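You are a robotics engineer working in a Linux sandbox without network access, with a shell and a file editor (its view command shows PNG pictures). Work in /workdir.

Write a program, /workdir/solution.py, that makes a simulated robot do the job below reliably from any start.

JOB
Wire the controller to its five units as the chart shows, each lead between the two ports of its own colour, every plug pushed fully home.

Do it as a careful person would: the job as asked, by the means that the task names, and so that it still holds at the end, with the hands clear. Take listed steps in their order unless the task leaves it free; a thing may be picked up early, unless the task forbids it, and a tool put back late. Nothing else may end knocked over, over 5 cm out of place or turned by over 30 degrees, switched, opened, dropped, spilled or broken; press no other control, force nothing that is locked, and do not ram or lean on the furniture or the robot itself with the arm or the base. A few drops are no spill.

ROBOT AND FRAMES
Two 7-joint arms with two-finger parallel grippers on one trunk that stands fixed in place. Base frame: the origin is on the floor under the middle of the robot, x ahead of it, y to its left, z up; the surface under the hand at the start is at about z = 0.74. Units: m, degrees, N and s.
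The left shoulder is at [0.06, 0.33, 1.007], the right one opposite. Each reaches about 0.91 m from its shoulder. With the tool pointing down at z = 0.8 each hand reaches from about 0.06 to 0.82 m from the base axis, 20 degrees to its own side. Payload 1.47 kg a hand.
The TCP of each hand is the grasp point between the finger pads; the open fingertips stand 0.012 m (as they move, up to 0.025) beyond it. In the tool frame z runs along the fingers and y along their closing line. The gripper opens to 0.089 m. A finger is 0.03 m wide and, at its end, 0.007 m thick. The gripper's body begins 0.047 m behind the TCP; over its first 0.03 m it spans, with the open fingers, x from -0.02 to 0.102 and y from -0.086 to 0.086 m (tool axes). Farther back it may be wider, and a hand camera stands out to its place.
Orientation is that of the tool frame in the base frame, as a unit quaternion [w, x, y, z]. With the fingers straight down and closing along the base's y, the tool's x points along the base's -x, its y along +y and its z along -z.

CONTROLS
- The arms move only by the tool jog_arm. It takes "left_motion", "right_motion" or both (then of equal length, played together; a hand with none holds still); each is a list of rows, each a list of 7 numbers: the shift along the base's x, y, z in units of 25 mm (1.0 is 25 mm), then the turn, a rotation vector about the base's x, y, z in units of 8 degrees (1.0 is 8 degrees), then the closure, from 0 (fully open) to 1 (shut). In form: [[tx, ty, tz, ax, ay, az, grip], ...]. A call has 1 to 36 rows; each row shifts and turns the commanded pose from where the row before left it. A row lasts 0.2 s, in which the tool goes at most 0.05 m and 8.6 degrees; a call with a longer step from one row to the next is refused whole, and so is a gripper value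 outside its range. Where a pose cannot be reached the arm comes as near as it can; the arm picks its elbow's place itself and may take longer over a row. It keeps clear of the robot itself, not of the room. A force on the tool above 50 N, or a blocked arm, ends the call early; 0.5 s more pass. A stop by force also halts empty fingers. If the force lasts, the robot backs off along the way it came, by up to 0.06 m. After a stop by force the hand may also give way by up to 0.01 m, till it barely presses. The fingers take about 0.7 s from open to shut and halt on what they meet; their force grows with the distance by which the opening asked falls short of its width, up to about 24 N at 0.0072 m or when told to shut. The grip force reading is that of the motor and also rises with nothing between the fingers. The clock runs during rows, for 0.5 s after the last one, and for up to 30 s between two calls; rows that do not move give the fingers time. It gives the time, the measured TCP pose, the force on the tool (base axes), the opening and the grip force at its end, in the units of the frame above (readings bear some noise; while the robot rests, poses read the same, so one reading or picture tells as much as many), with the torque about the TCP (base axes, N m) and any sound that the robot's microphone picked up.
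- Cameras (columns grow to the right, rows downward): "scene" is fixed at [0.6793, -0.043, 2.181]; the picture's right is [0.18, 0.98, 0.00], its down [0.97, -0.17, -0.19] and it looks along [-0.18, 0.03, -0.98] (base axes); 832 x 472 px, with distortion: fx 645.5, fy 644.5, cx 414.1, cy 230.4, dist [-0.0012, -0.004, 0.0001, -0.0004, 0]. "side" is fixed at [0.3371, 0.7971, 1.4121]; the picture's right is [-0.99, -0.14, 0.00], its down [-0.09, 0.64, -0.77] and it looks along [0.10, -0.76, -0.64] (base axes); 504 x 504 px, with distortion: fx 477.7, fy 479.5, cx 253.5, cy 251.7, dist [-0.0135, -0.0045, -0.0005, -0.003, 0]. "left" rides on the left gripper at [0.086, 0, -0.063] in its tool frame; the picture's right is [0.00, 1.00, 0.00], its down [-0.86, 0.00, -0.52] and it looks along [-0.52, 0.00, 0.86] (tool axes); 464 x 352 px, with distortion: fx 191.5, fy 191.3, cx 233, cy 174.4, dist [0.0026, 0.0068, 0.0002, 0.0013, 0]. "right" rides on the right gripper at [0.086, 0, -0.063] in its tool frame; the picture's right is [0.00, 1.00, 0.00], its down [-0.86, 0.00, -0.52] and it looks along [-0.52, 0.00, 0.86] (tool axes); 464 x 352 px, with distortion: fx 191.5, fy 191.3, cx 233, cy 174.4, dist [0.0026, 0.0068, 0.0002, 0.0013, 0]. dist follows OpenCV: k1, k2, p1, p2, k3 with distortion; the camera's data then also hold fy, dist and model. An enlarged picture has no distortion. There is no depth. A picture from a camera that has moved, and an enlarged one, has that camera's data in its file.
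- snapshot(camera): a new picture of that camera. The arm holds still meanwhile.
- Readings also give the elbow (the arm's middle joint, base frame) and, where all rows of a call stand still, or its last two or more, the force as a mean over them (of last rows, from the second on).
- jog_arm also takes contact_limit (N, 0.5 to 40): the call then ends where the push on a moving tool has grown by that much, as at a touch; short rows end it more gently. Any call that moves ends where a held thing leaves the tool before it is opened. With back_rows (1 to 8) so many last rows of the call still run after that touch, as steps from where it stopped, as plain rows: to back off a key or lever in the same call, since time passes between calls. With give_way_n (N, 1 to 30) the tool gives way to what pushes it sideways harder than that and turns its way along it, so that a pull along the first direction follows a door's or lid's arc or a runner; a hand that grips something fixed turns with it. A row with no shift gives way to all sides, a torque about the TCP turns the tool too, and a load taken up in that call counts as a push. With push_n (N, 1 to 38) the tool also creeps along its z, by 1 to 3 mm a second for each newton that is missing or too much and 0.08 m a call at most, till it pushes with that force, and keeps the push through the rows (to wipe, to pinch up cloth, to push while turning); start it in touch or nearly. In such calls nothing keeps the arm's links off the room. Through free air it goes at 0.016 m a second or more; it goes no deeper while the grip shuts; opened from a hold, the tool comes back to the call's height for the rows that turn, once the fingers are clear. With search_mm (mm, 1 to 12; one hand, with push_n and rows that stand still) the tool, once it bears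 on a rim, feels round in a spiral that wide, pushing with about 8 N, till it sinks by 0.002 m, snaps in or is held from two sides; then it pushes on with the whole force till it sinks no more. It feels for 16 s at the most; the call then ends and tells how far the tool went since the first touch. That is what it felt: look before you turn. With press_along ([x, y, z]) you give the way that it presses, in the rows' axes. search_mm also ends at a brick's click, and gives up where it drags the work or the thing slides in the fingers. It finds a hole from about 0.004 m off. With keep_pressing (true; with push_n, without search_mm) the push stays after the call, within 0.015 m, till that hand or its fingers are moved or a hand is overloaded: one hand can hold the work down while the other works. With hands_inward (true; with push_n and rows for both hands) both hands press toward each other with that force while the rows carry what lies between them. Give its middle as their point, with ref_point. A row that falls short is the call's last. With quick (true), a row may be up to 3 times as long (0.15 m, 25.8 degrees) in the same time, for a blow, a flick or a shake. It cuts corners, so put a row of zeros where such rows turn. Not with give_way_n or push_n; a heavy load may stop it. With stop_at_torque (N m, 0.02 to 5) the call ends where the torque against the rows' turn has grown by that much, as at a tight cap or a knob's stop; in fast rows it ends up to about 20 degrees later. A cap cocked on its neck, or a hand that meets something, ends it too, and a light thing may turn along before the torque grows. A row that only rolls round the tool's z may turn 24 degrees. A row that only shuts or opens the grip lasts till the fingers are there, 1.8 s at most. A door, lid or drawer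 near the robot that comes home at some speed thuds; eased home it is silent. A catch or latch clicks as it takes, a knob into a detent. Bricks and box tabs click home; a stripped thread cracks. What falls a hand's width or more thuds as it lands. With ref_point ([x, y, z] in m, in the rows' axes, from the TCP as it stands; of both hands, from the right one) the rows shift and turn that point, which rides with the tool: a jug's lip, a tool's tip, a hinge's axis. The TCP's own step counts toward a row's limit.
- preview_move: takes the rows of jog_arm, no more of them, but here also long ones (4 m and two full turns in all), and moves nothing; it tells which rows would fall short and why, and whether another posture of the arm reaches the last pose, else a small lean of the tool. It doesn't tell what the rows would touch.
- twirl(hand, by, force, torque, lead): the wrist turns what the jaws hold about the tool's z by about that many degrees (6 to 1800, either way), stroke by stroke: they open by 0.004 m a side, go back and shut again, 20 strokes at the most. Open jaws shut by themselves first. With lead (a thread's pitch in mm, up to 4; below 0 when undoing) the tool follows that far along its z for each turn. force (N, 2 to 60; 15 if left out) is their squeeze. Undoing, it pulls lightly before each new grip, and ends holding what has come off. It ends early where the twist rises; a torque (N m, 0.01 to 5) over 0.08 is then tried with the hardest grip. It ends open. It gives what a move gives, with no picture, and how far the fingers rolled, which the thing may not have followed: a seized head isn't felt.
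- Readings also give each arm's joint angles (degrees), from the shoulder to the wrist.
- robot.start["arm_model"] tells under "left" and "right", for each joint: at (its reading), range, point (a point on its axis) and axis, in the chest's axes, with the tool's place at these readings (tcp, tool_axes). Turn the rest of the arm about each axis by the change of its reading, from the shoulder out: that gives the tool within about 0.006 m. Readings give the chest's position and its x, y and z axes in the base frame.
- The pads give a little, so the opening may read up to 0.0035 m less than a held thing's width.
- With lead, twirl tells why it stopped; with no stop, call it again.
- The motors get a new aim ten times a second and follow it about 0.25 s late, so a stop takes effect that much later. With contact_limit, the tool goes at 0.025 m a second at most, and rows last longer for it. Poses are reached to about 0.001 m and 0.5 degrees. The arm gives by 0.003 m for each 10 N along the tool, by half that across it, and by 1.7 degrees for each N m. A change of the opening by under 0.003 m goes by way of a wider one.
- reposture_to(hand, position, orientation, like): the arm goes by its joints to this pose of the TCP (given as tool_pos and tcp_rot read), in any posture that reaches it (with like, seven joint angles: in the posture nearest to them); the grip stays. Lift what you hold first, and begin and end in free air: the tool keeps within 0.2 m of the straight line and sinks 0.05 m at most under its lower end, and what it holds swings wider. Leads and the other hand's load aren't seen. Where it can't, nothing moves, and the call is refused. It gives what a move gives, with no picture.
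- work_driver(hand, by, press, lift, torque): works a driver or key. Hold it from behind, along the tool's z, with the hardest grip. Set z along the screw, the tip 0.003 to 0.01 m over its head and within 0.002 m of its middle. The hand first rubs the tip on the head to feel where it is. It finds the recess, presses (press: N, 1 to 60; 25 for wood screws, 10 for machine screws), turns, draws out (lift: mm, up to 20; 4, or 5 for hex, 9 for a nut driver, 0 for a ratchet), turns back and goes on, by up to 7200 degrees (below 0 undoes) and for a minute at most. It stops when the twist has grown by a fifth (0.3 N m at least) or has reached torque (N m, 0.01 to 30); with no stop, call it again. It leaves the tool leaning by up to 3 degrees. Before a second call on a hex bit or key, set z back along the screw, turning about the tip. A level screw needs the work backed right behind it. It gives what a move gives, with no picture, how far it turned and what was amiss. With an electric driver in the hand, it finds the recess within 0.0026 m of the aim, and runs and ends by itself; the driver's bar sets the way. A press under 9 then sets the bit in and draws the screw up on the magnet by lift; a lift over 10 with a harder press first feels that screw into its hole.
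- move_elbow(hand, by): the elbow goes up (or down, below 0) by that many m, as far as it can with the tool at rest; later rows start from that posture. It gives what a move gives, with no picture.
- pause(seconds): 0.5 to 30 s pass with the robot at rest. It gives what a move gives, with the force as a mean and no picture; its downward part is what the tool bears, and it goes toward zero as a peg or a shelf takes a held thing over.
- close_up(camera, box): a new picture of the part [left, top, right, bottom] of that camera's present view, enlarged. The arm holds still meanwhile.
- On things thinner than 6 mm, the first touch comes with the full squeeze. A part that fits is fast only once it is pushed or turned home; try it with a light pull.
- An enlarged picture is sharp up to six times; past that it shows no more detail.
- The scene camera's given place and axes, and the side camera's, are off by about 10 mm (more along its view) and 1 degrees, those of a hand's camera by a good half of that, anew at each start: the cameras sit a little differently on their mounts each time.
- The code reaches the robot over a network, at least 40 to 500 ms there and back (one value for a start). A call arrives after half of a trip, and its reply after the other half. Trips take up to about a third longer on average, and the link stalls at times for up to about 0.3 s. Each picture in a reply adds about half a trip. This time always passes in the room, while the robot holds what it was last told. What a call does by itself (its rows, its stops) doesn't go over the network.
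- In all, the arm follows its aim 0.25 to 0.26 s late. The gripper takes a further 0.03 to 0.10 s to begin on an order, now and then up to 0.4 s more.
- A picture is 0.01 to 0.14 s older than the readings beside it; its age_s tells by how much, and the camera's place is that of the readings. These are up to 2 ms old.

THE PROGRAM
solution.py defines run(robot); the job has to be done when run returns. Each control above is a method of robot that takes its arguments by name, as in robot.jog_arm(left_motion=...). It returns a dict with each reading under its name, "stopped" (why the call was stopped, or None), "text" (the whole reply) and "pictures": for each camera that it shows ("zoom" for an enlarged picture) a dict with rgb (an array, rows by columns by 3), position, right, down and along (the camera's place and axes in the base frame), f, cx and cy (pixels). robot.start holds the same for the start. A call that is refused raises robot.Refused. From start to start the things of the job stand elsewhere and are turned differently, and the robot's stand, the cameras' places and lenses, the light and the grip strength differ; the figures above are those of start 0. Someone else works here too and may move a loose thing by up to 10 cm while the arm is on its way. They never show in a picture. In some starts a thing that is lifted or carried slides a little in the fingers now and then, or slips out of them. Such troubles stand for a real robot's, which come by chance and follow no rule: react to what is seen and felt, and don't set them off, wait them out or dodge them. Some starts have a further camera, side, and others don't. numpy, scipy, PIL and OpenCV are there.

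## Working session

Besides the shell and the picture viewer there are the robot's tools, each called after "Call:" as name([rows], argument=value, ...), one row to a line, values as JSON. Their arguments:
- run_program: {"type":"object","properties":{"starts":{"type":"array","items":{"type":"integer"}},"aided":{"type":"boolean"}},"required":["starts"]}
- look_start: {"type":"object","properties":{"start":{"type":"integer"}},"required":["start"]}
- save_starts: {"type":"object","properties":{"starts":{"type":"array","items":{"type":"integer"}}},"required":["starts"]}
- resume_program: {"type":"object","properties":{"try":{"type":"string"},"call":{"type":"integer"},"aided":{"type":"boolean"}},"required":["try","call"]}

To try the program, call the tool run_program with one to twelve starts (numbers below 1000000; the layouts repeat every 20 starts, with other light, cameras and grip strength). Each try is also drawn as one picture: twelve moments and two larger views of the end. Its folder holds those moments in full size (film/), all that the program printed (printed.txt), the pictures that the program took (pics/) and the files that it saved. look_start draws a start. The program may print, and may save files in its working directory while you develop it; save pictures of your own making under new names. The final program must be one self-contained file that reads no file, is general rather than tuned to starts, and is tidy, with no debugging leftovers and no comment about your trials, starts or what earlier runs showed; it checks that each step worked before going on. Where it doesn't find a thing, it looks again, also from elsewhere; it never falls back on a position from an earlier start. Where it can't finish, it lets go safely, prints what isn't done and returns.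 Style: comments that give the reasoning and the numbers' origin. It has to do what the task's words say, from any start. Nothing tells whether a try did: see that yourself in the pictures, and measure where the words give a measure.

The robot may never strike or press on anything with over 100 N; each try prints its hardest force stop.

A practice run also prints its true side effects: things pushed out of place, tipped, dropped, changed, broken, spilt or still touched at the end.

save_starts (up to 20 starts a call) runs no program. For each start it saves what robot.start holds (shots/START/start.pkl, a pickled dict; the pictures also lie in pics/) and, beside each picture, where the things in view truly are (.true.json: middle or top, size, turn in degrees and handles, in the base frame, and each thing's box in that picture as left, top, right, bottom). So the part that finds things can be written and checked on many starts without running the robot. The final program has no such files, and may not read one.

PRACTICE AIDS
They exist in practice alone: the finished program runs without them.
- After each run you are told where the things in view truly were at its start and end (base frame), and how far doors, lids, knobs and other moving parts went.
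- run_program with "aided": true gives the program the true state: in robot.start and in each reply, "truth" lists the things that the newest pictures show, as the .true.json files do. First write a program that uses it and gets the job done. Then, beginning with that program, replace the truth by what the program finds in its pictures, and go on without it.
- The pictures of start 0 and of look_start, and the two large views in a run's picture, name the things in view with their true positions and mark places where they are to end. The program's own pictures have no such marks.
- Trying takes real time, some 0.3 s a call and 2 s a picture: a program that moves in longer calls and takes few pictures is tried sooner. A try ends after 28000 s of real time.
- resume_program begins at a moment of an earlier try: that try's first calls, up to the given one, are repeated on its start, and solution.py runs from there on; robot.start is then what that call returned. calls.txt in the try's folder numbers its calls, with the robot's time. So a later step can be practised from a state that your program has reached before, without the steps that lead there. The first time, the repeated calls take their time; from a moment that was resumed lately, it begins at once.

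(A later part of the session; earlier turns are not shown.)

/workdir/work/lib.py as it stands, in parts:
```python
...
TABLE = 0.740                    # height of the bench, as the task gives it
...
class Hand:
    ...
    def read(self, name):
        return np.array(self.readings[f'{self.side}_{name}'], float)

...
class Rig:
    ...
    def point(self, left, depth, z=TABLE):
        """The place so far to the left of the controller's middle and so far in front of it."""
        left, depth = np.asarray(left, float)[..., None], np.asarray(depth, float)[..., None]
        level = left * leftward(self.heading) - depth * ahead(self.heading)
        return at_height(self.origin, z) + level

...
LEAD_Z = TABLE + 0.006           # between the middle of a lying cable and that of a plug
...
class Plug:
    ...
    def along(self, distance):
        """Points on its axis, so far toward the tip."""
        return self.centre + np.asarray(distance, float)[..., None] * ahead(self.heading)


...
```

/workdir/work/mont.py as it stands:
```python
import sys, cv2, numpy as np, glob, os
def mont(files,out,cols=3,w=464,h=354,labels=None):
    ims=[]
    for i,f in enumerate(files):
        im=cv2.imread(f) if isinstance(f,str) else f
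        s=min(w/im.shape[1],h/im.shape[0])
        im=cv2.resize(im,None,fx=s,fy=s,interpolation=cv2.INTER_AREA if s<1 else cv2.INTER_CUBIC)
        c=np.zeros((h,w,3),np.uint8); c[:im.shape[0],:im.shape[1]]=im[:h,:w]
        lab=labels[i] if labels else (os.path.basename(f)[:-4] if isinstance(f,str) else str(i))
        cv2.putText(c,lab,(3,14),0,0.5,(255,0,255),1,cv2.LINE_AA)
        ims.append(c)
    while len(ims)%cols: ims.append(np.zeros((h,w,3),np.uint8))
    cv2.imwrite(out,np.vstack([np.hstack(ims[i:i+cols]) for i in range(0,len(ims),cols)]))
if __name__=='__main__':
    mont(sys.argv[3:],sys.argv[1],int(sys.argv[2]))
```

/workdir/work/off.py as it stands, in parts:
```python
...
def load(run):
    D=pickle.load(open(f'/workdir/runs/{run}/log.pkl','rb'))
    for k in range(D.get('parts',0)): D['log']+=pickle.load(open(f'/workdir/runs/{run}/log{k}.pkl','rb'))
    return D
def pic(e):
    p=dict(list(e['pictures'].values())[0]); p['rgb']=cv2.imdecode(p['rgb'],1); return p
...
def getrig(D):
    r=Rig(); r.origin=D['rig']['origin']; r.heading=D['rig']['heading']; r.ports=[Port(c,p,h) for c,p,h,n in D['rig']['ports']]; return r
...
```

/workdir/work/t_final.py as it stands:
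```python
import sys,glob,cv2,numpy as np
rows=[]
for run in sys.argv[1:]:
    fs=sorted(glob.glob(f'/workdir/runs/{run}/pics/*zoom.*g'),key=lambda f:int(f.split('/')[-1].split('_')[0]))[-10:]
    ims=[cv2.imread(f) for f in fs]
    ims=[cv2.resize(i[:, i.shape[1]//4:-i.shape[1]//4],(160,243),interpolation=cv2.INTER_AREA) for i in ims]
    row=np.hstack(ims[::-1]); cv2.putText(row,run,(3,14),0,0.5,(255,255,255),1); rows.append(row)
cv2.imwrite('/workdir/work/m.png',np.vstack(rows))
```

```bash
cd /workdir && cat > work/t_force.py <<'E'
from off import *
for run in sys.argv[1:]:
    D=load(run); L=D['log']; print(run,len(L))
    for i,e in enumerate(L):
        if e['call']!='jog_arm': continue
        side='left' if 'left_motion' in e['kw'] else 'right'
        f=np.array(e[side+'_ft_force']); st=e.get('stopped')
        if e['tag']=='tow' or np.linalg.norm(f)>24 or (st and 'touch' not in str(st) and 'contact' not in str(st)):
            print('  ',i,e['tag'],side,np.array(e[side+'_tool_pos']),f,e[side+'_width'],len(e['kw'][side+'_motion']),e['kw'].get('contact_limit'),str(st)[:90])
E
cd work && python3 t_force.py 023_start62 023_start66 023_start67 023_start68 023_start76 023_start78 2>&1 | cut -c1-220 | head -150
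```

```text
023_start62 840
   175 push right [ 0.594 -0.31   0.807] [-0.3  0.5  0.3] 0.0133 14 17 stopped in row 13 (right hand): the force on the tool changed by as much as was asked; the
   176 push right [ 0.594 -0.309  0.807] [-0.8  0.2  0.5] 0.013 6 17 stopped in row 5 (right hand): the force on the tool changed by as much as was asked; the 
   200 push right [ 0.595 -0.058  0.806] [-1.6 -1.   1.6] 0.0133 14 17 stopped in row 12 (right hand): the force on the tool changed by as much as was asked; the
   201 push right [ 0.595 -0.058  0.806] [-1.1  0.8  1.5] 0.0133 6 17 stopped in row 5 (right hand): the force on the tool changed by as much as was asked; the 
   229 grip right [ 0.591 -0.289  0.787] [0.5 0.2 0.8] 0.0246 7 6 stopped in row 4 (right hand): the force on the tool changed by as much as was asked; the 
   232 grip right [ 0.585 -0.284  0.774] [ 0.2 -0.3  0.4] 0.0246 7 6 stopped in row 7 (right hand): the force on the tool changed by as much as was asked; the 
   234 grip right [ 0.591 -0.289  0.79 ] [-1.  -0.5  1. ] 0.0246 3 6 stopped in row 2 (right hand): the force on the tool changed by as much as was asked; the 
   237 tow right [ 0.54  -0.252  0.87 ] [-0.2  0.1  0.3] 0.0246 3 None None
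   238 tow right [ 0.54  -0.252  0.87 ] [ 0.4 -0.3 -0.3] 0.028 2 None None
   239 tow right [ 0.539 -0.252  0.792] [-0.4  0.2 -0.2] 0.028 6 6 None
   240 tow right [ 0.54  -0.252  0.765] [-0.2 -0.1  3.3] 0.028 8 6 None
   241 tow right [ 0.541 -0.253  0.765] [ 0.1  0.  -0.1] 0.028 2 None None
   242 tow right [ 0.539 -0.253  0.766] [-0.8 -0.7 -0.2] 0.028 2 None None
   243 tow right [ 0.541 -0.252  0.766] [-0.3 -0.6 -0.2] 0.028 2 None None
   244 tow right [ 0.541 -0.252  0.766] [0.1 0.  0.5] 0.0031 2 None None
   245 tow right [ 0.54  -0.252  0.769] [ 0.3  0.5 -0.8] 0.0031 2 None None
   246 tow right [ 0.492 -0.251  0.77 ] [-0.9  0.  -0.3] 0.0031 14 5 None
   271 push right [ 0.595 -0.31   0.805] [-0.5 -0.8 -0.2] 0.0131 14 17 stopped in row 12 (right hand): the force on the tool changed by as much as was asked; the
   272 push right [ 0.595 -0.31   0.805] [-1.3 -0.5  0.6] 0.0131 6 17 stopped in row 5 (right hand): the force on the tool changed by as much as was asked; the 
   318 push right [ 0.585 -0.105  0.806] [-2.1  0.3  0.7] 0.0168 13 17 stopped in row 9 (right hand): the force on the tool changed by as much as was asked; the 
   325 plug_in right [ 0.585 -0.105  0.806] [-0.2 -0.3 -0.4] 0.0168 11 3 stopped in row 8 (right hand): the force on the tool changed by as much as was asked; the 
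   326 plug_in right [ 0.594 -0.105  0.806] [-0.8  1.2 -0.5] 0.0168 10 None stopped in row 10 (right hand): it sank and bears again, or is held from two sides; the co
   327 push right [ 0.594 -0.105  0.806] [-0.7  0.4 -0.3] 0.0171 6 17 stopped in row 6 (right hand): the force on the tool changed by as much as was asked; the 
   328 push right [ 0.594 -0.105  0.806] [-1.8 -0.9  1.3] 0.0171 6 17 stopped in row 5 (right hand): the force on the tool changed by as much as was asked; the 
   401 push right [ 0.595 -0.395  0.805] [-1.2  1.4  0.2] 0.0167 14 17 stopped in row 12 (right hand): the force on the tool changed by as much as was asked; the
   402 push right [ 0.595 -0.395  0.805] [-1.5 -0.3 -0.4] 0.0167 6 17 stopped in row 5 (right hand): the force on the tool changed by as much as was asked; the 
   426 grip right [ 0.593 -0.374  0.827] [ 0.  -0.7  1. ] 0.029 6 6 stopped in row 4 (right hand): the force on the tool changed by as much as was asked; the 
   428 grip right [ 0.589 -0.372  0.824] [-2.2  0.3 -0.6] 0.0281 4 6 stopped in row 2 (right hand): the force on the tool changed by as much as was asked; the 
   430 grip right [ 0.59  -0.373  0.827] [ 0.2 -1.1  1.8] 0.029 4 6 stopped in row 2 (right hand): the force on the tool changed by as much as was asked; the 
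   433 tow right [ 0.551 -0.335  0.87 ] [-0.4 -0.6 -0.2] 0.029 3 None None
   434 tow right [ 0.551 -0.335  0.87 ] [ 0.9 -0.1  0.7] 0.029 2 None None
   435 tow right [ 0.551 -0.338  0.789] [0.5 0.  0.4] 0.029 6 6 None
   436 tow right [ 0.551 -0.337  0.767] [-0.6 -0.3  0.2] 0.029 7 6 None
   437 tow right [ 0.551 -0.337  0.767] [-0.1 -0.5  0.1] 0.0037 2 None None
   438 tow right [ 0.551 -0.337  0.769] [ 0.6 -1.   0.6] 0.0037 2 None None
   439 tow right [ 0.501 -0.337  0.77 ] [-0.2  0.2  0.1] 0.0037 14 5 None
   464 push right [ 0.594 -0.395  0.806] [-2.9 -0.4  0.8] 0.0167 13 17 stopped in row 13 (right hand): the force on the tool changed by as much as was asked; the
   465 push right [ 0.594 -0.395  0.806] [ 0.8  0.  -1.7] 0.0167 6 17 stopped in row 5 (right hand): the force on the tool changed by as much as was asked; the 
   533 push right [ 0.595 -0.224  0.804] [-0.9 -0.4 -0.9] 0.0161 16 17 stopped in row 15 (right hand): the force on the tool changed by as much as was asked; the
   534 push right [ 0.595 -0.224  0.804] [ 0.2  0.  -0.2] 0.0161 6 17 stopped in row 5 (right hand): the force on the tool changed by as much as was asked; the 
   563 push left [0.596 0.315 0.804] [-0.2  0.6 -0.4] 0.0159 24 17 stopped in row 23 (left hand): the force on the tool changed by as much as was asked; the 
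   564 push left [0.596 0.315 0.804] [-0.3  0.3 -0.1] 0.0159 6 17 stopped in row 4 (left hand): the force on the tool changed by as much as was asked; the c
   589 push left [0.596 0.086 0.804] [-0.8 -0.1 -0.7] 0.0163 24 17 stopped in row 22 (left hand): the force on the tool changed by as much as was asked; the 
   590 push left [0.596 0.086 0.804] [0.  0.4 0.3] 0.0163 7 17 stopped in row 5 (left hand): the force on the tool changed by as much as was asked; the c
   631 push left [0.595 0.315 0.804] [-2.7  0.3  2.8] 0.0159 24 17 stopped in row 22 (left hand): the force on the tool changed by as much as was asked; the 
   632 push left [0.595 0.315 0.804] [-1.   0.9  0.3] 0.0159 7 17 stopped in row 6 (left hand): the force on the tool changed by as much as was asked; the c
   659 push left [ 0.593 -0.01   0.805] [ 4.3 -2.4 -0.8] 0.016 16 17 stopped in row 12 (left hand): the force on the tool changed by as much as was asked; the 
   660 push left [ 0.595 -0.01   0.805] [-0.1  0.1 -0.6] 0.016 7 17 stopped in row 7 (left hand): the force on the tool changed by as much as was asked; the c
   700 push right [ 0.594 -0.009  0.805] [-1.3 -0.4 -0.6] 0.0162 16 17 stopped in row 15 (right hand): the force on the tool changed by as much as was asked; the
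   701 push right [ 0.594 -0.009  0.805] [ 0.8 -0.6 -1.2] 0.0162 6 17 stopped in row 6 (right hand): the force on the tool changed by as much as was asked; the 
   721 lay_down left [0.384 0.119 0.772] [-0.2 -0.6  0.3] 0.0127 4 4 stopped in row 4 (left hand): the force on the tool changed by as much as was asked; the c
   743 push right [0.594 0.038 0.805] [-0.7 -0.5 -0.3] 0.0132 16 17 stopped in row 15 (right hand): the force on the tool changed by as much as was asked; the
   744 push right [0.594 0.039 0.805] [-0.8 -0.2  0.4] 0.0132 7 17 stopped in row 6 (right hand): the force on the tool changed by as much as was asked; the 
   770 push left [0.595 0.205 0.806] [-1.   3.1  1.1] 0.0134 16 17 stopped in row 14 (left hand): the force on the tool changed by as much as was asked; the 
   771 push left [0.595 0.205 0.805] [-1.9  2.   0.9] 0.0134 6 17 stopped in row 5 (left hand): the force on the tool changed by as much as was asked; the c
   807 push left [0.594 0.205 0.806] [-0.4  0.3 -0.3] 0.0132 16 17 stopped in row 15 (left hand): the force on the tool changed by as much as was asked; the 
   808 push left [0.594 0.205 0.806] [-0.9  0.7  0. ] 0.0132 6 17 stopped in row 5 (left hand): the force on the tool changed by as much as was asked; the c
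023_start66 747
   174 push right [ 0.595 -0.31   0.805] [-1.1 -0.3  0.1] 0.0126 14 17 stopped in row 12 (right hand): the force on the tool changed by as much as was asked; the
   175 push right [ 0.595 -0.31   0.805] [-3.  -0.8  1.9] 0.0126 6 17 stopped in row 5 (right hand): the force on the tool changed by as much as was asked; the 
   199 push right [ 0.595 -0.058  0.806] [-0.4 -0.8  0. ] 0.0127 14 17 stopped in row 14 (right hand): the force on the tool changed by as much as was asked; the
   200 push right [ 0.595 -0.057  0.806] [-3.1 -3.3  1.2] 0.0127 6 17 stopped in row 5 (right hand): the force on the tool changed by as much as was asked; the 
   227 grip right [ 0.59  -0.268  0.786] [-2.3 -0.2  0.3] 0.0247 7 6 stopped in row 4 (right hand): the force on the tool changed by as much as was asked; the 
   240 push right [ 0.585 -0.31   0.805] [-0.5  0.7  0.3] 0.0127 14 17 stopped in row 12 (right hand): the force on the tool changed by as much as was asked; the
   241 push right [ 0.585 -0.31   0.805] [-1.8 -0.6  1.6] 0.0127 6 17 stopped in row 4 (right hand): the force on the tool changed by as much as was asked; the 
   283 push right [ 0.594 -0.105  0.806] [-2.1  1.1  2.3] 0.0166 13 17 stopped in row 12 (right hand): the force on the tool changed by as much as was asked; the
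   284 push right [ 0.594 -0.105  0.806] [-1.2  0.9 -0.1] 0.0166 6 17 stopped in row 5 (right hand): the force on the tool changed by as much as was asked; the 
   308 push right [ 0.594 -0.395  0.807] [-4.   0.2  1. ] 0.0168 13 17 stopped in row 11 (right hand): the force on the tool changed by as much as was asked; the
   309 push right [ 0.594 -0.395  0.806] [-3.5  0.3  1. ] 0.0168 7 17 stopped in row 6 (right hand): the force on the tool changed by as much as was asked; the 
   344 push right [ 0.593 -0.395  0.806] [-1.5  0.1 -0.6] 0.0167 14 17 stopped in row 12 (right hand): the force on the tool changed by as much as was asked; the
   345 push right [ 0.593 -0.395  0.806] [-3.5 -0.3  2.2] 0.0167 7 17 stopped in row 5 (right hand): the force on the tool changed by as much as was asked; the 
   433 push left [ 0.594 -0.01   0.805] [-1.   1.2 -0.6] 0.0158 15 17 stopped in row 14 (left hand): the force on the tool changed by as much as was asked; the 
   434 push left [ 0.594 -0.01   0.806] [-1.7  0.8 -0.3] 0.0158 6 17 stopped in row 6 (left hand): the force on the tool changed by as much as was asked; the c
   455 push right [ 0.593 -0.224  0.806] [-2.5 -1.   1. ] 0.0158 15 17 stopped in row 14 (right hand): the force on the tool changed by as much as was asked; the
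   456 push right [ 0.593 -0.224  0.806] [-1.2  1.  -0.6] 0.0158 6 17 stopped in row 6 (right hand): the force on the tool changed by as much as was asked; the 
   495 push right [ 0.594 -0.225  0.805] [0.3 0.8 0.6] 0.0158 16 17 stopped in row 14 (right hand): the force on the tool changed by as much as was asked; the
   496 push right [ 0.594 -0.225  0.805] [-3.4  0.2  1.2] 0.0158 6 17 stopped in row 5 (right hand): the force on the tool changed by as much as was asked; the 
   519 push left [0.595 0.315 0.804] [-1.3 -0.9  0.2] 0.0161 24 17 stopped in row 23 (left hand): the force on the tool changed by as much as was asked; the 
   520 push left [0.595 0.315 0.804] [-2.9 -1.5  1.6] 0.0161 6 17 stopped in row 6 (left hand): the force on the tool changed by as much as was asked; the c
   547 push left [0.594 0.086 0.804] [ 0.2  0.1 -1.2] 0.016 24 17 stopped in row 24 (left hand): the force on the tool changed by as much as was asked; the 
   548 push left [0.594 0.086 0.804] [-1.4  0.3 -0.5] 0.016 6 17 stopped in row 5 (left hand): the force on the tool changed by as much as was asked; the c
   585 push left [0.595 0.315 0.804] [-1.6  0.8 -0.4] 0.016 24 17 stopped in row 22 (left hand): the force on the tool changed by as much as was asked; the 
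   586 push left [0.594 0.315 0.804] [ 0.4  1.5 -0.9] 0.016 6 17 stopped in row 5 (left hand): the force on the tool changed by as much as was asked; the c
   646 push left [0.595 0.205 0.806] [-0.7  0.4  0.6] 0.0127 16 17 stopped in row 14 (left hand): the force on the tool changed by as much as was asked; the 
   647 push left [0.595 0.205 0.806] [-1.5  1.   0.5] 0.0127 6 17 stopped in row 5 (left hand): the force on the tool changed by as much as was asked; the c
   671 push left [0.594 0.038 0.806] [-2.1  0.3  0.6] 0.0128 16 17 stopped in row 15 (left hand): the force on the tool changed by as much as was asked; the 
   672 push left [0.595 0.038 0.806] [-2.8  0.   1. ] 0.0128 6 17 stopped in row 5 (left hand): the force on the tool changed by as much as was asked; the c
   714 push left [0.595 0.038 0.806] [-0.9  1.1  0.3] 0.0126 16 17 stopped in row 15 (left hand): the force on the tool changed by as much as was asked; the 
   715 push left [0.595 0.038 0.805] [-1.  -0.3 -0.4] 0.0126 6 17 stopped in row 5 (left hand): the force on the tool changed by as much as was asked; the c
023_start67 845
   170 push right [ 0.544 -0.106  0.807] [-0.9 -0.4 -0.9] 0.017 14 17 stopped in row 13 (right hand): the force on the tool changed by as much as was asked; the
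   171 push right [ 0.544 -0.106  0.806] [-1.1  0.1  0.5] 0.017 7 17 stopped in row 6 (right hand): the force on the tool changed by as much as was asked; the 
   195 push right [ 0.543 -0.395  0.806] [-2.6 -1.1  2.8] 0.0171 13 17 stopped in row 11 (right hand): the force on the tool changed by as much as was asked; the
   196 push right [ 0.544 -0.395  0.806] [-4.2 -0.5  1.1] 0.0171 6 17 stopped in row 5 (right hand): the force on the tool changed by as much as was asked; the 
   223 grip right [ 0.533 -0.383  0.778] [-1.6 -0.8  1. ] 0.0284 7 6 stopped in row 6 (right hand): the force on the tool changed by as much as was asked; the 
   234 push right [ 0.534 -0.395  0.806] [-0.8 -0.1  0.4] 0.0167 14 17 stopped in row 12 (right hand): the force on the tool changed by as much as was asked; the
   235 push right [ 0.534 -0.395  0.806] [-0.6 -0.8  0.7] 0.0167 6 17 stopped in row 4 (right hand): the force on the tool changed by as much as was asked; the 
   260 lay_down right [ 0.486 -0.229  0.769] [ 0.2 -0.4 -0.7] 0.0153 4 4 stopped in row 4 (right hand): the force on the tool changed by as much as was asked; the 
   281 push right [ 0.545 -0.31   0.806] [-2.1  0.9  3.7] 0.0129 14 17 stopped in row 12 (right hand): the force on the tool changed by as much as was asked; the
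   282 push right [ 0.545 -0.31   0.806] [-0.4  0.1  0.6] 0.0129 7 17 stopped in row 6 (right hand): the force on the tool changed by as much as was asked; the 
   306 push right [ 0.544 -0.058  0.805] [-0.6  0.  -0.4] 0.013 14 17 stopped in row 12 (right hand): the force on the tool changed by as much as was asked; the
   307 push right [ 0.544 -0.058  0.806] [-0.8  0.4 -0.5] 0.013 7 17 stopped in row 6 (right hand): the force on the tool changed by as much as was asked; the 
   346 push right [ 0.545 -0.311  0.805] [-1.6  1.8  2.5] 0.0128 14 17 stopped in row 13 (right hand): the force on the tool changed by as much as was asked; the
   347 push right [ 0.545 -0.311  0.805] [-1.7  2.   0.4] 0.0133 6 17 stopped in row 5 (right hand): the force on the tool changed by as much as was asked; the 
   450 push right [ 0.544 -0.225  0.805] [-0.9  0.1 -0.4] 0.0159 16 17 stopped in row 15 (right hand): the force on the tool changed by as much as was asked; the
   451 push right [ 0.544 -0.225  0.805] [-1.3  0.1 -0.6] 0.0159 7 17 stopped in row 6 (right hand): the force on the tool changed by as much as was asked; the 
   477 push left [ 0.543 -0.01   0.806] [-0.5 -0.1  0.3] 0.0158 15 17 stopped in row 14 (left hand): the force on the tool changed by as much as was asked; the 
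   478 push left [ 0.543 -0.011  0.806] [-1.3 -1.4  0.2] 0.0158 6 17 stopped in row 5 (left hand): the force on the tool changed by as much as was asked; the c
   506 grip right [ 0.532 -0.029  0.802] [-0.8  0.5  1.4] 0.0276 6 6 stopped in row 6 (right hand): the force on the tool changed by as much as was asked; the 
   508 grip right [ 0.524 -0.033  0.798] [-2.9  0.2  0.8] 0.0274 3 6 stopped in row 3 (right hand): the force on the tool changed by as much as was asked; the 
   510 grip right [ 0.535 -0.028  0.801] [-0.4  2.1  2.6] 0.0276 3 6 stopped in row 2 (right hand): the force on the tool changed by as much as was asked; the 
   513 tow right [ 0.419 -0.071  0.87 ] [ 0.2 -0.2 -0.6] 0.028 5 None None
   514 tow right [ 0.418 -0.071  0.869] [ 0.6 -0.4 -0.5] 0.028 2 None None
   515 tow right [ 0.419 -0.071  0.789] [-1.5 -0.6 -0.3] 0.028 6 6 None
   516 tow right [ 0.419 -0.07   0.766] [ 0.   0.  -0.2] 0.028 7 6 None
   517 tow right [ 0.419 -0.07   0.766] [-0.8  0.2  0.1] 0.0025 2 None None
   518 tow right [ 0.419 -0.07   0.77 ] [-0.4  0.4  0.9] 0.0025 2 None None
   519 tow right [ 0.369 -0.069  0.769] [-0.2  0.4 -0.3] 0.0025 14 5 None
   542 push left [0.544 0.086 0.805] [-1.   1.  -0.3] 0.0161 24 17 stopped in row 22 (left hand): the force on the tool changed by as much as was asked; the 
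   543 push left [0.544 0.086 0.805] [-0.6  1.2  0.8] 0.0161 6 17 stopped in row 5 (left hand): the force on the tool changed by as much as was asked; the c
   570 push left [0.517 0.314 0.803] [-1.8  1.6  1. ] 0.0162 24 17 stopped in row 9 (left hand): the force on the tool changed by as much as was asked; the c
   571 push left [0.544 0.315 0.803] [-2.5  3.2  0.9] 0.0162 20 17 stopped in row 19 (left hand): the force on the tool changed by as much as was asked; the 
   608 push left [0.535 0.314 0.803] [ 2.5  2.3 -1.2] 0.0159 24 17 stopped in row 17 (left hand): the force on the tool changed by as much as was asked; the 
   609 push left [0.538 0.314 0.803] [1.7 1.6 2. ] 0.0159 11 17 stopped in row 5 (left hand): the force on the tool changed by as much as was asked; the c
   615 plug_in left [0.541 0.315 0.805] [-1.   0.6 -0.8] 0.0159 10 None stopped in row 10 (left hand): it sank and bears again, or is held from two sides; the com
   616 push left [0.546 0.315 0.805] [-0.2  0.3 -0.7] 0.0159 9 17 stopped in row 9 (left hand): the force on the tool changed by as much as was asked; the c
   617 push left [0.546 0.315 0.805] [-0.4 -0.2  0.9] 0.0159 6 17 stopped in row 5 (left hand): the force on the tool changed by as much as was asked; the c
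   638 lay_down right [0.386 0.019 0.77 ] [0.8 0.  2. ] 0.0126 4 4 stopped in row 4 (right hand): the force on the tool changed by as much as was asked; the 
   703 push right [0.544 0.038 0.806] [-0.4  0.1 -0.7] 0.0133 16 17 stopped in row 16 (right hand): the force on the tool changed by as much as was asked; the
   704 push right [0.544 0.038 0.806] [-2.2  1.4  0.5] 0.0133 6 17 stopped in row 6 (right hand): the force on the tool changed by as much as was asked; the 
   728 push left [0.532 0.205 0.806] [-1.9  0.5  2.7] 0.0128 16 17 stopped in row 9 (left hand): the force on the tool changed by as much as was asked; the c
   729 push left [0.544 0.205 0.805] [-0.8  1.3 -0.8] 0.0133 12 17 stopped in row 11 (left hand): the force on the tool changed by as much as was asked; the 
   768 push left [0.543 0.205 0.806] [-0.9  0.1  0.1] 0.0127 16 17 stopped in row 16 (left hand): the force on the tool changed by as much as was asked; the 
   769 push left [0.544 0.205 0.806] [-1.3  0.2 -0.2] 0.0127 6 17 stopped in row 5 (left hand): the force on the tool changed by as much as was asked; the c
   791 push right [ 0.544 -0.01   0.805] [-1.3 -0.1 -0.9] 0.0158 15 17 stopped in row 15 (right hand): the force on the tool changed by as much as was asked; the
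   792 push right [ 0.544 -0.01   0.805] [-1.5 -0.3  0. ] 0.0158 7 17 stopped in row 6 (right hand): the force on the tool changed by as much as was asked; the 
   812 push right [ 0.542 -0.106  0.806] [-2.   2.4  0.9] 0.0165 7 17 stopped in row 6 (right hand): the force on the tool changed by as much as was asked; the 
   813 push right [ 0.543 -0.106  0.806] [-1.   1.3  0.3] 0.0165 7 17 stopped in row 7 (right hand): the force on the tool changed by as much as was asked; the 
   825 push right [ 0.543 -0.058  0.806] [ 0.2  2.8 -1.4] 0.0133 8 17 stopped in row 7 (right hand): the force on the tool changed by as much as was asked; the 
   826 push right [ 0.543 -0.058  0.806] [-1.6  2.4  1. ] 0.0133 7 17 stopped in row 6 (right hand): the force on the tool changed by as much as was asked; the 
023_start68 794
   170 push right [ 0.643 -0.055  0.807] [-2.6  0.5 -0.9] 0.0166 13 17 stopped in row 12 (right hand): the force on the tool changed by as much as was asked; the
   171 push right [ 0.643 -0.056  0.807] [-2.2  1.2  0.3] 0.0166 7 17 stopped in row 6 (right hand): the force on the tool changed by as much as was asked; the 
   195 push right [ 0.644 -0.345  0.806] [-1.7  1.   0.5] 0.0166 13 17 stopped in row 12 (right hand): the force on the tool changed by as much as was asked; the
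   196 push right [ 0.644 -0.345  0.806] [-2.5  0.4  0.5] 0.0166 6 17 stopped in row 5 (right hand): the force on the tool changed by as much as was asked; the 
   222 grip right [ 0.638 -0.316  0.781] [-1.2 -0.8 -0.8] 0.0287 7 6 stopped in row 5 (right hand): the force on the tool changed by as much as was asked; the 
   225 grip right [ 0.631 -0.308  0.774] [-0.8 -0.6  0.9] 0.0284 7 6 stopped in row 7 (right hand): the force on the tool changed by as much as was asked; the 
   227 grip right [ 0.639 -0.317  0.791] [-1.3 -0.1  1.4] 0.0284 3 6 stopped in row 3 (right hand): the force on the tool changed by as much as was asked; the 
   230 tow right [ 0.589 -0.274  0.87 ] [ 0.8 -0.3 -0.6] 0.0289 3 None None
```

```bash
cd /workdir/work && cat > t_det.py <<'E'
from off import *
A=load(sys.argv[1])['log']; B=load(sys.argv[2])['log']
for i in list(range(0,60,10))+list(range(60,240,6)):
    a,b=A[i],B[i]
    if a['call']=='jog_arm' and b['call']=='jog_arm':
        s='left' if 'left_motion' in a['kw'] else 'right'
        print(i,a['t'],b['t'],a['tag'],b['tag'],(np.array(a[s+'_tool_pos'])-b[s+'_tool_pos'])*1e3)
E
python3 t_det.py 022_start62 023_start62
```

```text
0 2.6 2.6 wire wire [0. 0. 0.]
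10 27.7 27.6 wire wire [ 0.3  0.4 -0.4]
20 40.5 40.5 wire wire [-1.2 -0.1 -1.2]
60 109.9 106.4 take take [-0.1 -0.1  0.5]
66 122.5 119.2 grip grip [ 0.2  0.5 -0.2]
72 132.9 129.0 release release [ 0.4  1.1 -0.5]
84 161.2 155.4 grip grip [ 0.   0.4 -0.2]
90 171.3 165.6 lay_down lay_down [-1.4 -1.1  0.2]
96 181.4 175.7 look_over look_over [ 1.6  0.6 -0.3]
102 202.8 196.7 grip grip [-0.1 -0.3  0.2]
120 240.5 234.5 grip take [-2.8  1.4  2.9]
126 253.1 245.6 carry grip [-0.3  0.8 85.3]
132 265.7 256.6 look_over release [ 156.1 -138.4  326.2]
144 297.3 289.7 grip grip [-1.2  1.4  1.3]
150 308.2 299.9 release carry [  0.4  -0.2 -10.6]
162 338.6 330.4 grip grip [ -1.5   1.1 -24.9]
174 360.6 349.9 release plug_in [14.1 -0.2 63.7]
210 438.6 422.9 grip grip [-79.3 287.8  65.1]
216 451.4 433.1 carry release [-66.9 291.7 -16.2]
234 489.5 471.9 grip grip [-76.1 366.9 -20.4]
```

```bash
cd /workdir && python3 work/t_final.py 024_start200 024_start203 024_start204 024_start207 024_start213
```

```text
(no output)
```

View /workdir/work/m.png

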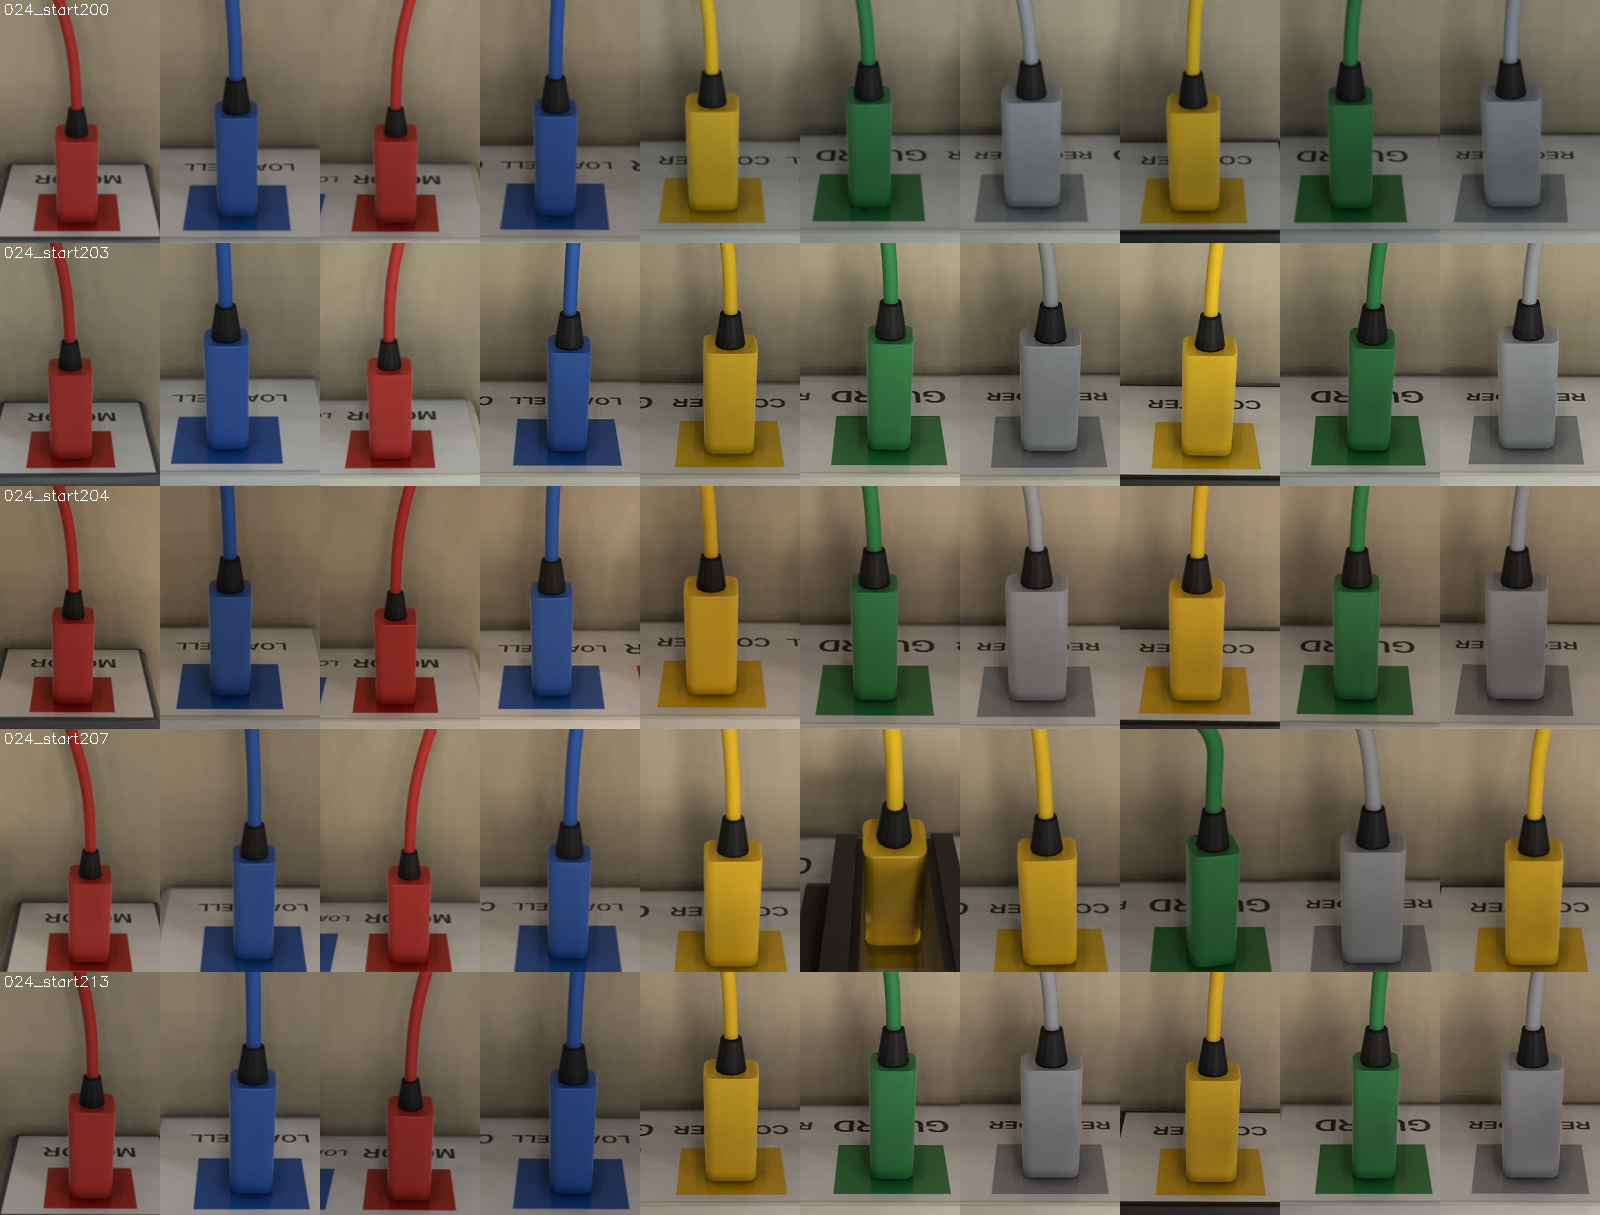

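```bash
cd /workdir/work && cat replay.py mkresume.py resume.py build.py sub.py; head -30 ../runs/023_start62/dev.txt; cat ../runs/024_start207/pics/008_zoom.json
```

```text
import sys; sys.path.insert(0,'/workdir/work')
from off import *
import lib
S0=pickle.load(open('/workdir/shots/0/start.pkl','rb'))
class R: start=S0; Refused=KeyError
def surveys(D):
    """[(three look_over entries, following find_covers entries)]"""
    out=[]; cur=None
    for i,e in enumerate(D['log']):
        if e['call']!='close_up': continue
        if e['tag']=='look_over':
            if cur is None or len(cur[1])==3: cur=[i,[],[]]; out.append(cur)
            cur[1].append(e)
        elif e['tag']=='find_covers': cur[2].append(e)
    return out
def job_at(D,sv,least=CLEAR_PLUG):
    job=Job(R); job.rig=rig=getrig(D)
    rec=[s for s in D['surveys'] if s[0]>sv[0]][0][1]
    for c,(line,plugs) in (rec or {}).items():
        for centre,h,p in plugs:
            if p: job.filled.add(min(rig.pair(c),key=lambda q:np.linalg.norm(q.centre-centre)))
    zooms=[view(D,e) for e in sv[2]]
    class Fake:
        def __init__(s,v): s.v=v
        def travel(s,*a): pass
        def look(s,points,margin=0):
            c=[z for z in zooms if np.linalg.norm(z.position-s.v.position)<0.03]
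            if not c: job.used.append(s.v); return s.v
            z=min(c,key=lambda z:np.linalg.norm(z.project(np.mean(points,0))-z.size/2)/z.f)
            if not z.shows(np.mean(points,0)): z=s.v
            job.used.append(z); return z
    job.used=[]
    job.lookouts=[(Fake(v),(0,0),read_colours(v,rig)) for v in (view(D,e) for e in sv[1])]
    leads={}
    for colour in KINDS:
        plugs=job.choose_plugs(colour,least)
        if len(plugs)==2: leads[colour]=trace_lead(job.nearest_view((plugs[0].centre+plugs[1].centre)/2),colour,plugs)
    return job,leads
import sys; sys.path.insert(0,'/workdir/work')
from off import *
run=sys.argv[1]; D=load(run); n=int(run.split('start')[1])
def plain(x):
    if isinstance(x,dict): return {k:plain(v) for k,v in x.items()}
    if isinstance(x,(list,tuple)): return [plain(v) for v in x]
    if isinstance(x,(np.ndarray,np.generic)): return x.tolist()
    return x
S=D.get('start') or pickle.load(open(f'/workdir/shots/{n}/start.pkl','rb'))
st={k:v for k,v in S.items() if k.startswith(('left_','right_'))}
st['pictures']={s:{k:v for k,v in S['pictures'][s].items() if k in('position','right','down','along','f','cx','cy')} for s in('left','right')}
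open('/workdir/work/resume.py','w').write('RESUME='+repr(plain(dict(rig=D['rig'],start=st)))+'\n')
RESUME={'rig': {'origin': [0.614309820130858, -0.01006103393215287, 0.782], 'heading': 0.07319197694716979, 'ports': [['red', [0.6141645518760169, 0.08577431283726646, 0.782], 0.07319197694716979, 12], ['blue', [0.6142347277382066, 0.03794445404376123, 0.782], 0.07319197694716979, 12], ['yellow', [0.614344517725532, -0.010067327477666897, 0.782], 0.07319197694716979, 12], ['green', [0.6144342819849344, -0.05798442464652132, 0.782], 0.07319197694716979, 12], ['blue', [0.6144233954096476, 0.204697570442509, 0.782], 0.06683756602017012, 2], ['red', [0.6143156949980179, 0.3149633201702898, 0.782], 0.08481079887027841, 2], ['grey', [0.6143710213296, -0.10597218441760382, 0.782], 0.07319197694716979, 2], ['yellow', [0.6142753830419146, -0.2250211879466178, 0.782], 0.13307859560785362, 2], ['grey', [0.614491047786267, -0.395152931490796, 0.782], 0.16314409145392939, 2], ['green', [0.6143563654164163, -0.31006664577039184, 0.782], 0.18934875623908032, 2]], 'mounts': {'left': [-0.003279011928392106, 0.000699838840755212, -0.0018683106776686866, 0.0015088426732458404, -0.009164984519130948, 0.0020375412308897443], 'right': [0.00509537441214582, 0.002616215892330396, -0.005037798272918761, 0.000157798104575852, -0.007213995333686168, -0.0013737223439002908]}}, 'start': {'left_tool_pos': [0.3707, 0.1263, 1.0993], 'left_tcp_rot': [0.0, 0.0, 1.0, 0.0], 'left_ft_force': [0.3, -0.3, -0.6], 'left_moment': [0.02, 0.01, 0.02], 'left_width': 0.0888, 'left_gripper_force': 0.1, 'left_joint angles': [53.5, -21.3, -16.0, 115.4, -5.8, 85.1, -141.0], 'left_elbow': [0.0364, 0.3873, 1.297], 'right_tool_pos': [0.4279, -0.1769, 1.049], 'right_tcp_rot': [0.001, 0.0, 1.0, 0.0], 'right_ft_force': [0.2, 0.3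, 0.0], 'right_moment': [0.0, -0.03, -0.03], 'right_width': 0.0889, 'right_gripper_force': 0.1, 'right_joint angles': [83.8, -27.0, -49.7, 118.9, -20.6, 80.0, -138.9], 'right_elbow': [0.0874, -0.4368, 1.2815], 'pictures': {'left': {'position': [0.284, 0.1258, 1.1623], 'right': [-0.0022, 1.0, -0.0019], 'down': [0.8563, 0.0028, 0.5165], 'along': [0.5165, -0.0005, -0.8563], 'f': 191.5, 'cx': 233.0, 'cy': 174.4}, 'right': {'position': [0.341, -0.1771, 1.1123], 'right': [-0.0011, 1.0, -0.0021], 'down': [0.8557, 0.0019, 0.5176], 'along': [0.5176, -0.0012, -0.8557], 'f': 191.5, 'cx': 233.0, 'cy': 174.4}}}}
import sys,glob
src=''.join(open(f).read() for f in sorted(glob.glob('/workdir/src/p*.py')))
open('/workdir/work/lib.py','w').write(src)
extra=''.join('\n'+open(f).read() for f in sys.argv[1:])
open('/workdir/solution.py','w').write(src.rstrip('\n')+'\n'+extra)
compile(open('/workdir/solution.py').read(),'solution.py','exec')
def sub(p,*pairs):
    p='/workdir/'+p; s=open(p).read()
    for a,b in pairs:
        assert s.count(a)==1,(p,a,s.count(a))
        s=s.replace(a,b)
    open(p,'w').write(s)
[58 t=91.3] SEEN red(0.232,0.067,-3)(0.128,0.072,-0) blue(-0.102,0.101,-21)(-0.199,0.138,-19) yellow(0.278,0.200,-20)(0.180,0.234,-19) green(-0.324,0.080,-17)(-0.423,0.112,-18) grey(0.055,0.123,-0)(-0.049,0.126,-2)
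[60 t=91.3] COVERS {'red': ['yellow']}
[60 t=91.3] PLAN [('grey', '(0.094,0.100,0)'), ('blue', '(-0.056,0.270,0)'), ('green', 'wire'), ('grey', 'wire'), ('yellow', 'wire'), ('red', 'wire'), ('blue', 'wire')] 1.7
[60 t=91.3] STEP grey ('left', '(0.055,0.123,-0)', '(0.094,0.100,0)')
[68 t=119.2] HOLD grey [-3.   0.1 24. ] [ 0.3 -0.4] 0.0168 [0.45 0.45]
[79 t=137.3] SEEN red(0.232,0.068,-2)(0.128,0.072,0) blue(-0.102,0.101,-20)(-0.200,0.138,-19) yellow(0.278,0.200,-20)(0.180,0.234,-19) green(-0.324,0.080,-17)(-0.423,0.112,-19) grey(-0.049,0.126,-4)(0.092,0.102,3)
[79 t=137.3] STEP grey ('right', '(-0.049,0.126,-4)', '(-0.010,0.100,-0)')
[87 t=156.9] HOLD grey [-3.2 -0.7 24. ] [-0.1  0.7] 0.0174 [0.4 0.4]
[98 t=175.7] SEEN red(0.232,0.067,-3)(0.128,0.072,0) blue(-0.102,0.101,-20)(-0.200,0.138,-19) yellow(0.278,0.200,-20)(0.180,0.234,-19) green(-0.324,0.080,-18)(-0.423,0.111,-19) grey(-0.010,0.101,1)(0.092,0.102,3)
[99 t=175.7] COVERS {'red': ['yellow']}
[99 t=175.7] PLAN [('blue', '(-0.056,0.270,0)'), ('green', 'wire'), ('grey', 'wire'), ('yellow', 'wire'), ('red', 'wire'), ('blue', 'wire')] 0.5
[99 t=175.7] STEP blue ('right', '(-0.102,0.101,-20)', '(-0.056,0.270,8)')
[109 t=203.7] HOLD blue [-1.5 -0.5 24.1] [0.1 0.4] 0.0134 [0.48 0.49]
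[120 t=223.4] SEEN red(0.232,0.067,-3)(0.129,0.071,-0) blue(-0.052,0.270,15)(-0.199,0.139,-10) yellow(0.278,0.200,-20)(0.180,0.234,-19) green(-0.324,0.080,-17)(-0.423,0.111,-18) grey(-0.010,0.100,2)(0.092,0.101,2)
[120 t=223.4] STEP blue ('right', '(-0.199,0.139,-10)', '(-0.160,0.270,0)')
[128 t=245.6] HOLD blue [-1.3 -0.4 23.7] [0.  0.6] 0.0129 [0.49 0.49]
[139 t=264.8] SEEN red(0.232,0.068,-3)(0.128,0.072,0) blue(-0.045,0.268,30)(-0.161,0.273,0) yellow(0.278,0.200,-20)(0.180,0.234,-19) green(-0.324,0.080,-18)(-0.423,0.112,-19) grey(-0.010,0.101,1)(0.092,0.102,3)
[140 t=264.8] COVERS {'red': ['yellow']}
[140 t=264.8] PLAN [('green', 'wire'), ('grey', 'wire'), ('yellow', 'wire'), ('red', 'wire'), ('blue', 'wire')] 0.3
[140 t=264.8] STEP green ('right', '(-0.324,0.080,-18)', '(-0.220,0.130,9)')
[148 t=292.4] HOLD green [-2.6 -0.5 23.7] [-0.2  0.6] 0.0128 [0.48 0.49]
[159 t=311.0] SEEN red(0.232,0.068,-3)(0.128,0.072,0) blue(-0.045,0.268,28)(-0.161,0.273,0) yellow(0.278,0.200,-20)(0.180,0.234,-19) green(-0.423,0.112,-19)(-0.221,0.132,11) grey(-0.011,0.101,1)(0.092,0.101,3)
[159 t=311.0] STEP green ('right', '(-0.423,0.112,-19)', '(-0.300,0.019,-0P)')
[169 t=337.6] HOLD green [-2.3 -0.4 23.8] [-0.2  0.3] 0.0131 [0.52 0.52]
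[173 t=345.7] HOLD green [-1.9 -0.8 24. ] [0.  0.1] 0.0131 [0.52 0.54]
[177 t=354.9] PUSHED green True [ 0.1 -0.2  0.9] [-0.8  0.2  0.5] ['snap', None]
[180 t=358.0] GAP green -0.41 0.49
[185 t=365.7] SEEN red(0.232,0.068,-3)(0.128,0.072,0) blue(-0.046,0.268,27)(-0.161,0.273,0) yellow(0.278,0.200,-20)(0.180,0.234,-19) green(-0.300,0.019,-0P)(-0.222,0.131,16) grey(-0.010,0.101,1)(0.092,0.101,3)
[185 t=365.7] STEP green ('right', '(-0.222,0.131,16)', '(-0.048,0.019,0P)')
[195 t=389.7] HOLD green [-1.8 -0.5 24. ] [0.2 0.4] 0.0131 [0.44 0.44]
{"position": [0.3178, 0.0012, 1.0098], "right": [-0.0003, 1.0, -0.0029], "down": [0.6292, 0.0024, 0.7773], "along": [0.7773, -0.0015, -0.6292], "f": 321.8, "cx": 233.4, "cy": 161.1, "age_s": 0.027}
```

```bash
cd /workdir/work && cat > t_under.py <<'E'
from off import *
import re
vals=[]
for d in sorted(glob.glob('/workdir/runs/0[12][0-9]_start*')):
    run=d.split('/')[-1]
    if int(run[:3])<17 or not os.path.exists(d+'/log.pkl') or run[:3]=='022': continue
    D=pickle.load(open(d+'/log.pkl','rb')); rig=getrig(D)
    sv=D['surveys']
    lines=open(d+'/dev.txt').read().split('\n')
    for n,l in enumerate(lines):
        m=re.match(r"\[(\d+) t=.*\] STEP (\w+) \('(\w+)', '\(([-\d.]+),([-\d.]+),(-?\d+)\)'",l)
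        if not m: continue
        i=int(m[1]); leads=[s for k,s in sv if k<=i][-1]
        p=Plug(rig.point(float(m[4]),float(m[5]),LEAD_Z),rig.heading+float(m[6]))
        pts=p.along(np.arange(-0.018,0.0121,0.005))
        best=(1,None,None)
        for c,(line,pl) in leads.items():
            if c==m[2] or not any(q[2] for q in pl): continue
            dist,k=cKDTree(line[:,:2]).query(pts[:,:2]); j=dist.argmin()
            best=min(best,(dist[j]-0.002,c,line[k[j],2]-TABLE))
        vals.append(best[0])
        if best[0]<0.018: print(run,i,m[2],round(best[0]*1e3,1),best[1],round(best[2]*1e3),'|',' / '.join(x.split('] ')[-1][:60] for x in lines[n+1:n+3]))
print(len(vals))
E
python3 t_under.py
```

```text
017_start21 474 grey 13.1 blue 6 | 0.0168 [0.46 0.45] / 0.0168 [0.4 0.4]
018_start46 530 blue 15.0 yellow 6 | 0.0134 [0.47 0.48] / 0.0134 [0.52 0.53]
018_start57 448 blue 14.5 yellow 38 | 0.0132 [0.5  0.51] / 0.0131 [0.54 0.54]
018_start59 425 red 0.0 yellow 6 | TROUBLE in grip the hand could not get down to the red plug / TROUBLE in take the hand could not get down to the red plug
018_start59 436 red -1.6 yellow 6 | 0.0162 [0.54 0.56] / SEEN red(0.027,0.133,-3)(0.167,0.130,13) blue(-0.060,0.269,1
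018_start59 455 red 12.1 yellow 20 | 0.0159 [0.54 0.55] / 0.0159 [0.6 0.6]
019_start46 608 blue 15.9 yellow 6 | 0.0132 [0.49 0.49] / 0.0132 [0.51 0.52]
019_start52 555 grey 1.1 green 12 | 0.0174 [0.29 0.3 ] / 0.0169 [0.52 0.53]
019_start52 651 green -0.3 grey 39 | 0.0132 [0.3  0.35] / 0.0132 [0.27 0.44]
019_start59 400 red 0.1 yellow 6 | 0.016 [0.51 0.52] / 0.016 [0.53 0.55]
023_start62 710 blue 15.5 yellow 6 | 0.0132 [0.49 0.5 ] / SEEN blue(0.129,0.230,25)(-0.150,0.272,-37)
023_start66 656 blue 15.5 yellow 6 | 0.0136 [0.43 0.44] / 0.0136 [0.46 0.47]
023_start67 628 blue 9.5 yellow 6 | 0.013 [0.39 0.47] / SEEN blue(0.029,0.180,25)(-0.244,0.253,-46) yellow(-0.215,0.
023_start67 688 blue 11.1 yellow 6 | 0.0127 [0.51 0.51] / 0.0131 [0.56 0.56]
789
```

```bash
cd /workdir/work && cat > t_cases.py <<'E'
from off import *
ims=[]
for run,a,n in (('018_start59',420,9),('019_start52',552,6),('019_start52',648,5),('019_start59',397,5)):
    D=load(run); k=0
    for i,e in enumerate(D['log'][a:],a):
        if e['call']!='close_up': continue
        p=pic(e)
        if p['position'][2]>1.1 and (abs(p['position'][1])>0.2 or p['f']>450): continue
        im=cv2.resize(p['rgb'][::-1,::-1,::-1],(320,243),interpolation=cv2.INTER_AREA); im=np.ascontiguousarray(np.uint8(255*(im/255)**0.7)); cv2.putText(im,f'{run} {i} {e["tag"]}',(3,14),0,0.45,(255,255,255),1); ims.append(im); k+=1
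        if k==n: break
while len(ims)%5: ims.append(ims[0]*0)
cv2.imwrite('m.png',np.vstack([np.hstack(ims[k:k+5]) for k in range(0,len(ims),5)]))
E
python3 t_cases.py; grep -n "STEP\|PLAN\|TROUB\|COVERS\|UNHOOK" ../runs/019_start52/dev.txt | cut -c1-170 | tail -32
```

```text
180:[754 t=1437.3] COVERS {}
181:[754 t=1437.3] PLAN [('grey', 'wire')] 0.0
182:[754 t=1437.3] STEP grey ('right', '(-0.102,0.028,172)', '(-0.220,0.180,13)')
183:[761 t=1455.1] TROUBLE in examine the grey plug does not sit between the fingers
184:[761 t=1455.1] TROUBLE in grip the grey plug does not sit between the fingers
185:[761 t=1455.1] TROUBLE in take the grey plug does not sit between the fingers
187:[769 t=1468.1] COVERS {}
188:[769 t=1468.1] PLAN [('grey', 'wire')] 0.0
189:[769 t=1468.1] STEP grey ('right', '(-0.110,0.028,175)', '(-0.220,0.180,13)')
190:[776 t=1485.4] TROUBLE in examine the grey plug does not sit between the fingers
191:[776 t=1485.4] TROUBLE in grip the grey plug does not sit between the fingers
192:[776 t=1485.4] TROUBLE in take the grey plug does not sit between the fingers
194:[784 t=1497.7] COVERS {}
195:[784 t=1497.7] PLAN [('grey', 'wire')] 0.0
196:[784 t=1497.7] STEP grey ('right', '(-0.114,0.028,177)', '(-0.220,0.180,13)')
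197:[792 t=1516.1] TROUBLE in examine the grey plug does not sit between the fingers
198:[792 t=1516.1] TROUBLE in grip the grey plug does not sit between the fingers
199:[792 t=1516.1] TROUBLE in take the grey plug does not sit between the fingers
201:[800 t=1528.2] COVERS {}
202:[800 t=1528.2] PLAN [('grey', 'wire')] 0.0
203:[800 t=1528.2] STEP grey ('right', '(-0.115,0.032,-16)', '(-0.220,0.180,13)')
204:[809 t=1546.3] TROUBLE in grip the hand could not get down to the grey plug
205:[809 t=1546.3] TROUBLE in take the hand could not get down to the grey plug
207:[815 t=1555.4] COVERS {}
208:[815 t=1555.4] PLAN [('grey', 'wire')] 0.0
209:[815 t=1555.4] STEP grey ('right', '(-0.115,0.032,-16)', '(-0.220,0.180,13)')
210:[824 t=1572.6] TROUBLE in grip the hand could not get down to the grey plug
211:[824 t=1572.6] TROUBLE in take the hand could not get down to the grey plug
213:[830 t=1581.9] COVERS {}
214:[830 t=1581.9] PLAN [('grey', 'wire')] 0.0
215:[830 t=1581.9] STEP grey ('right', '(-0.115,0.031,-16)', '(-0.220,0.180,13)')
218:[848 t=1617.2] STEP grey ('right', '(-0.219,0.181,-11)', '(-0.096,0.019,0P)')
```

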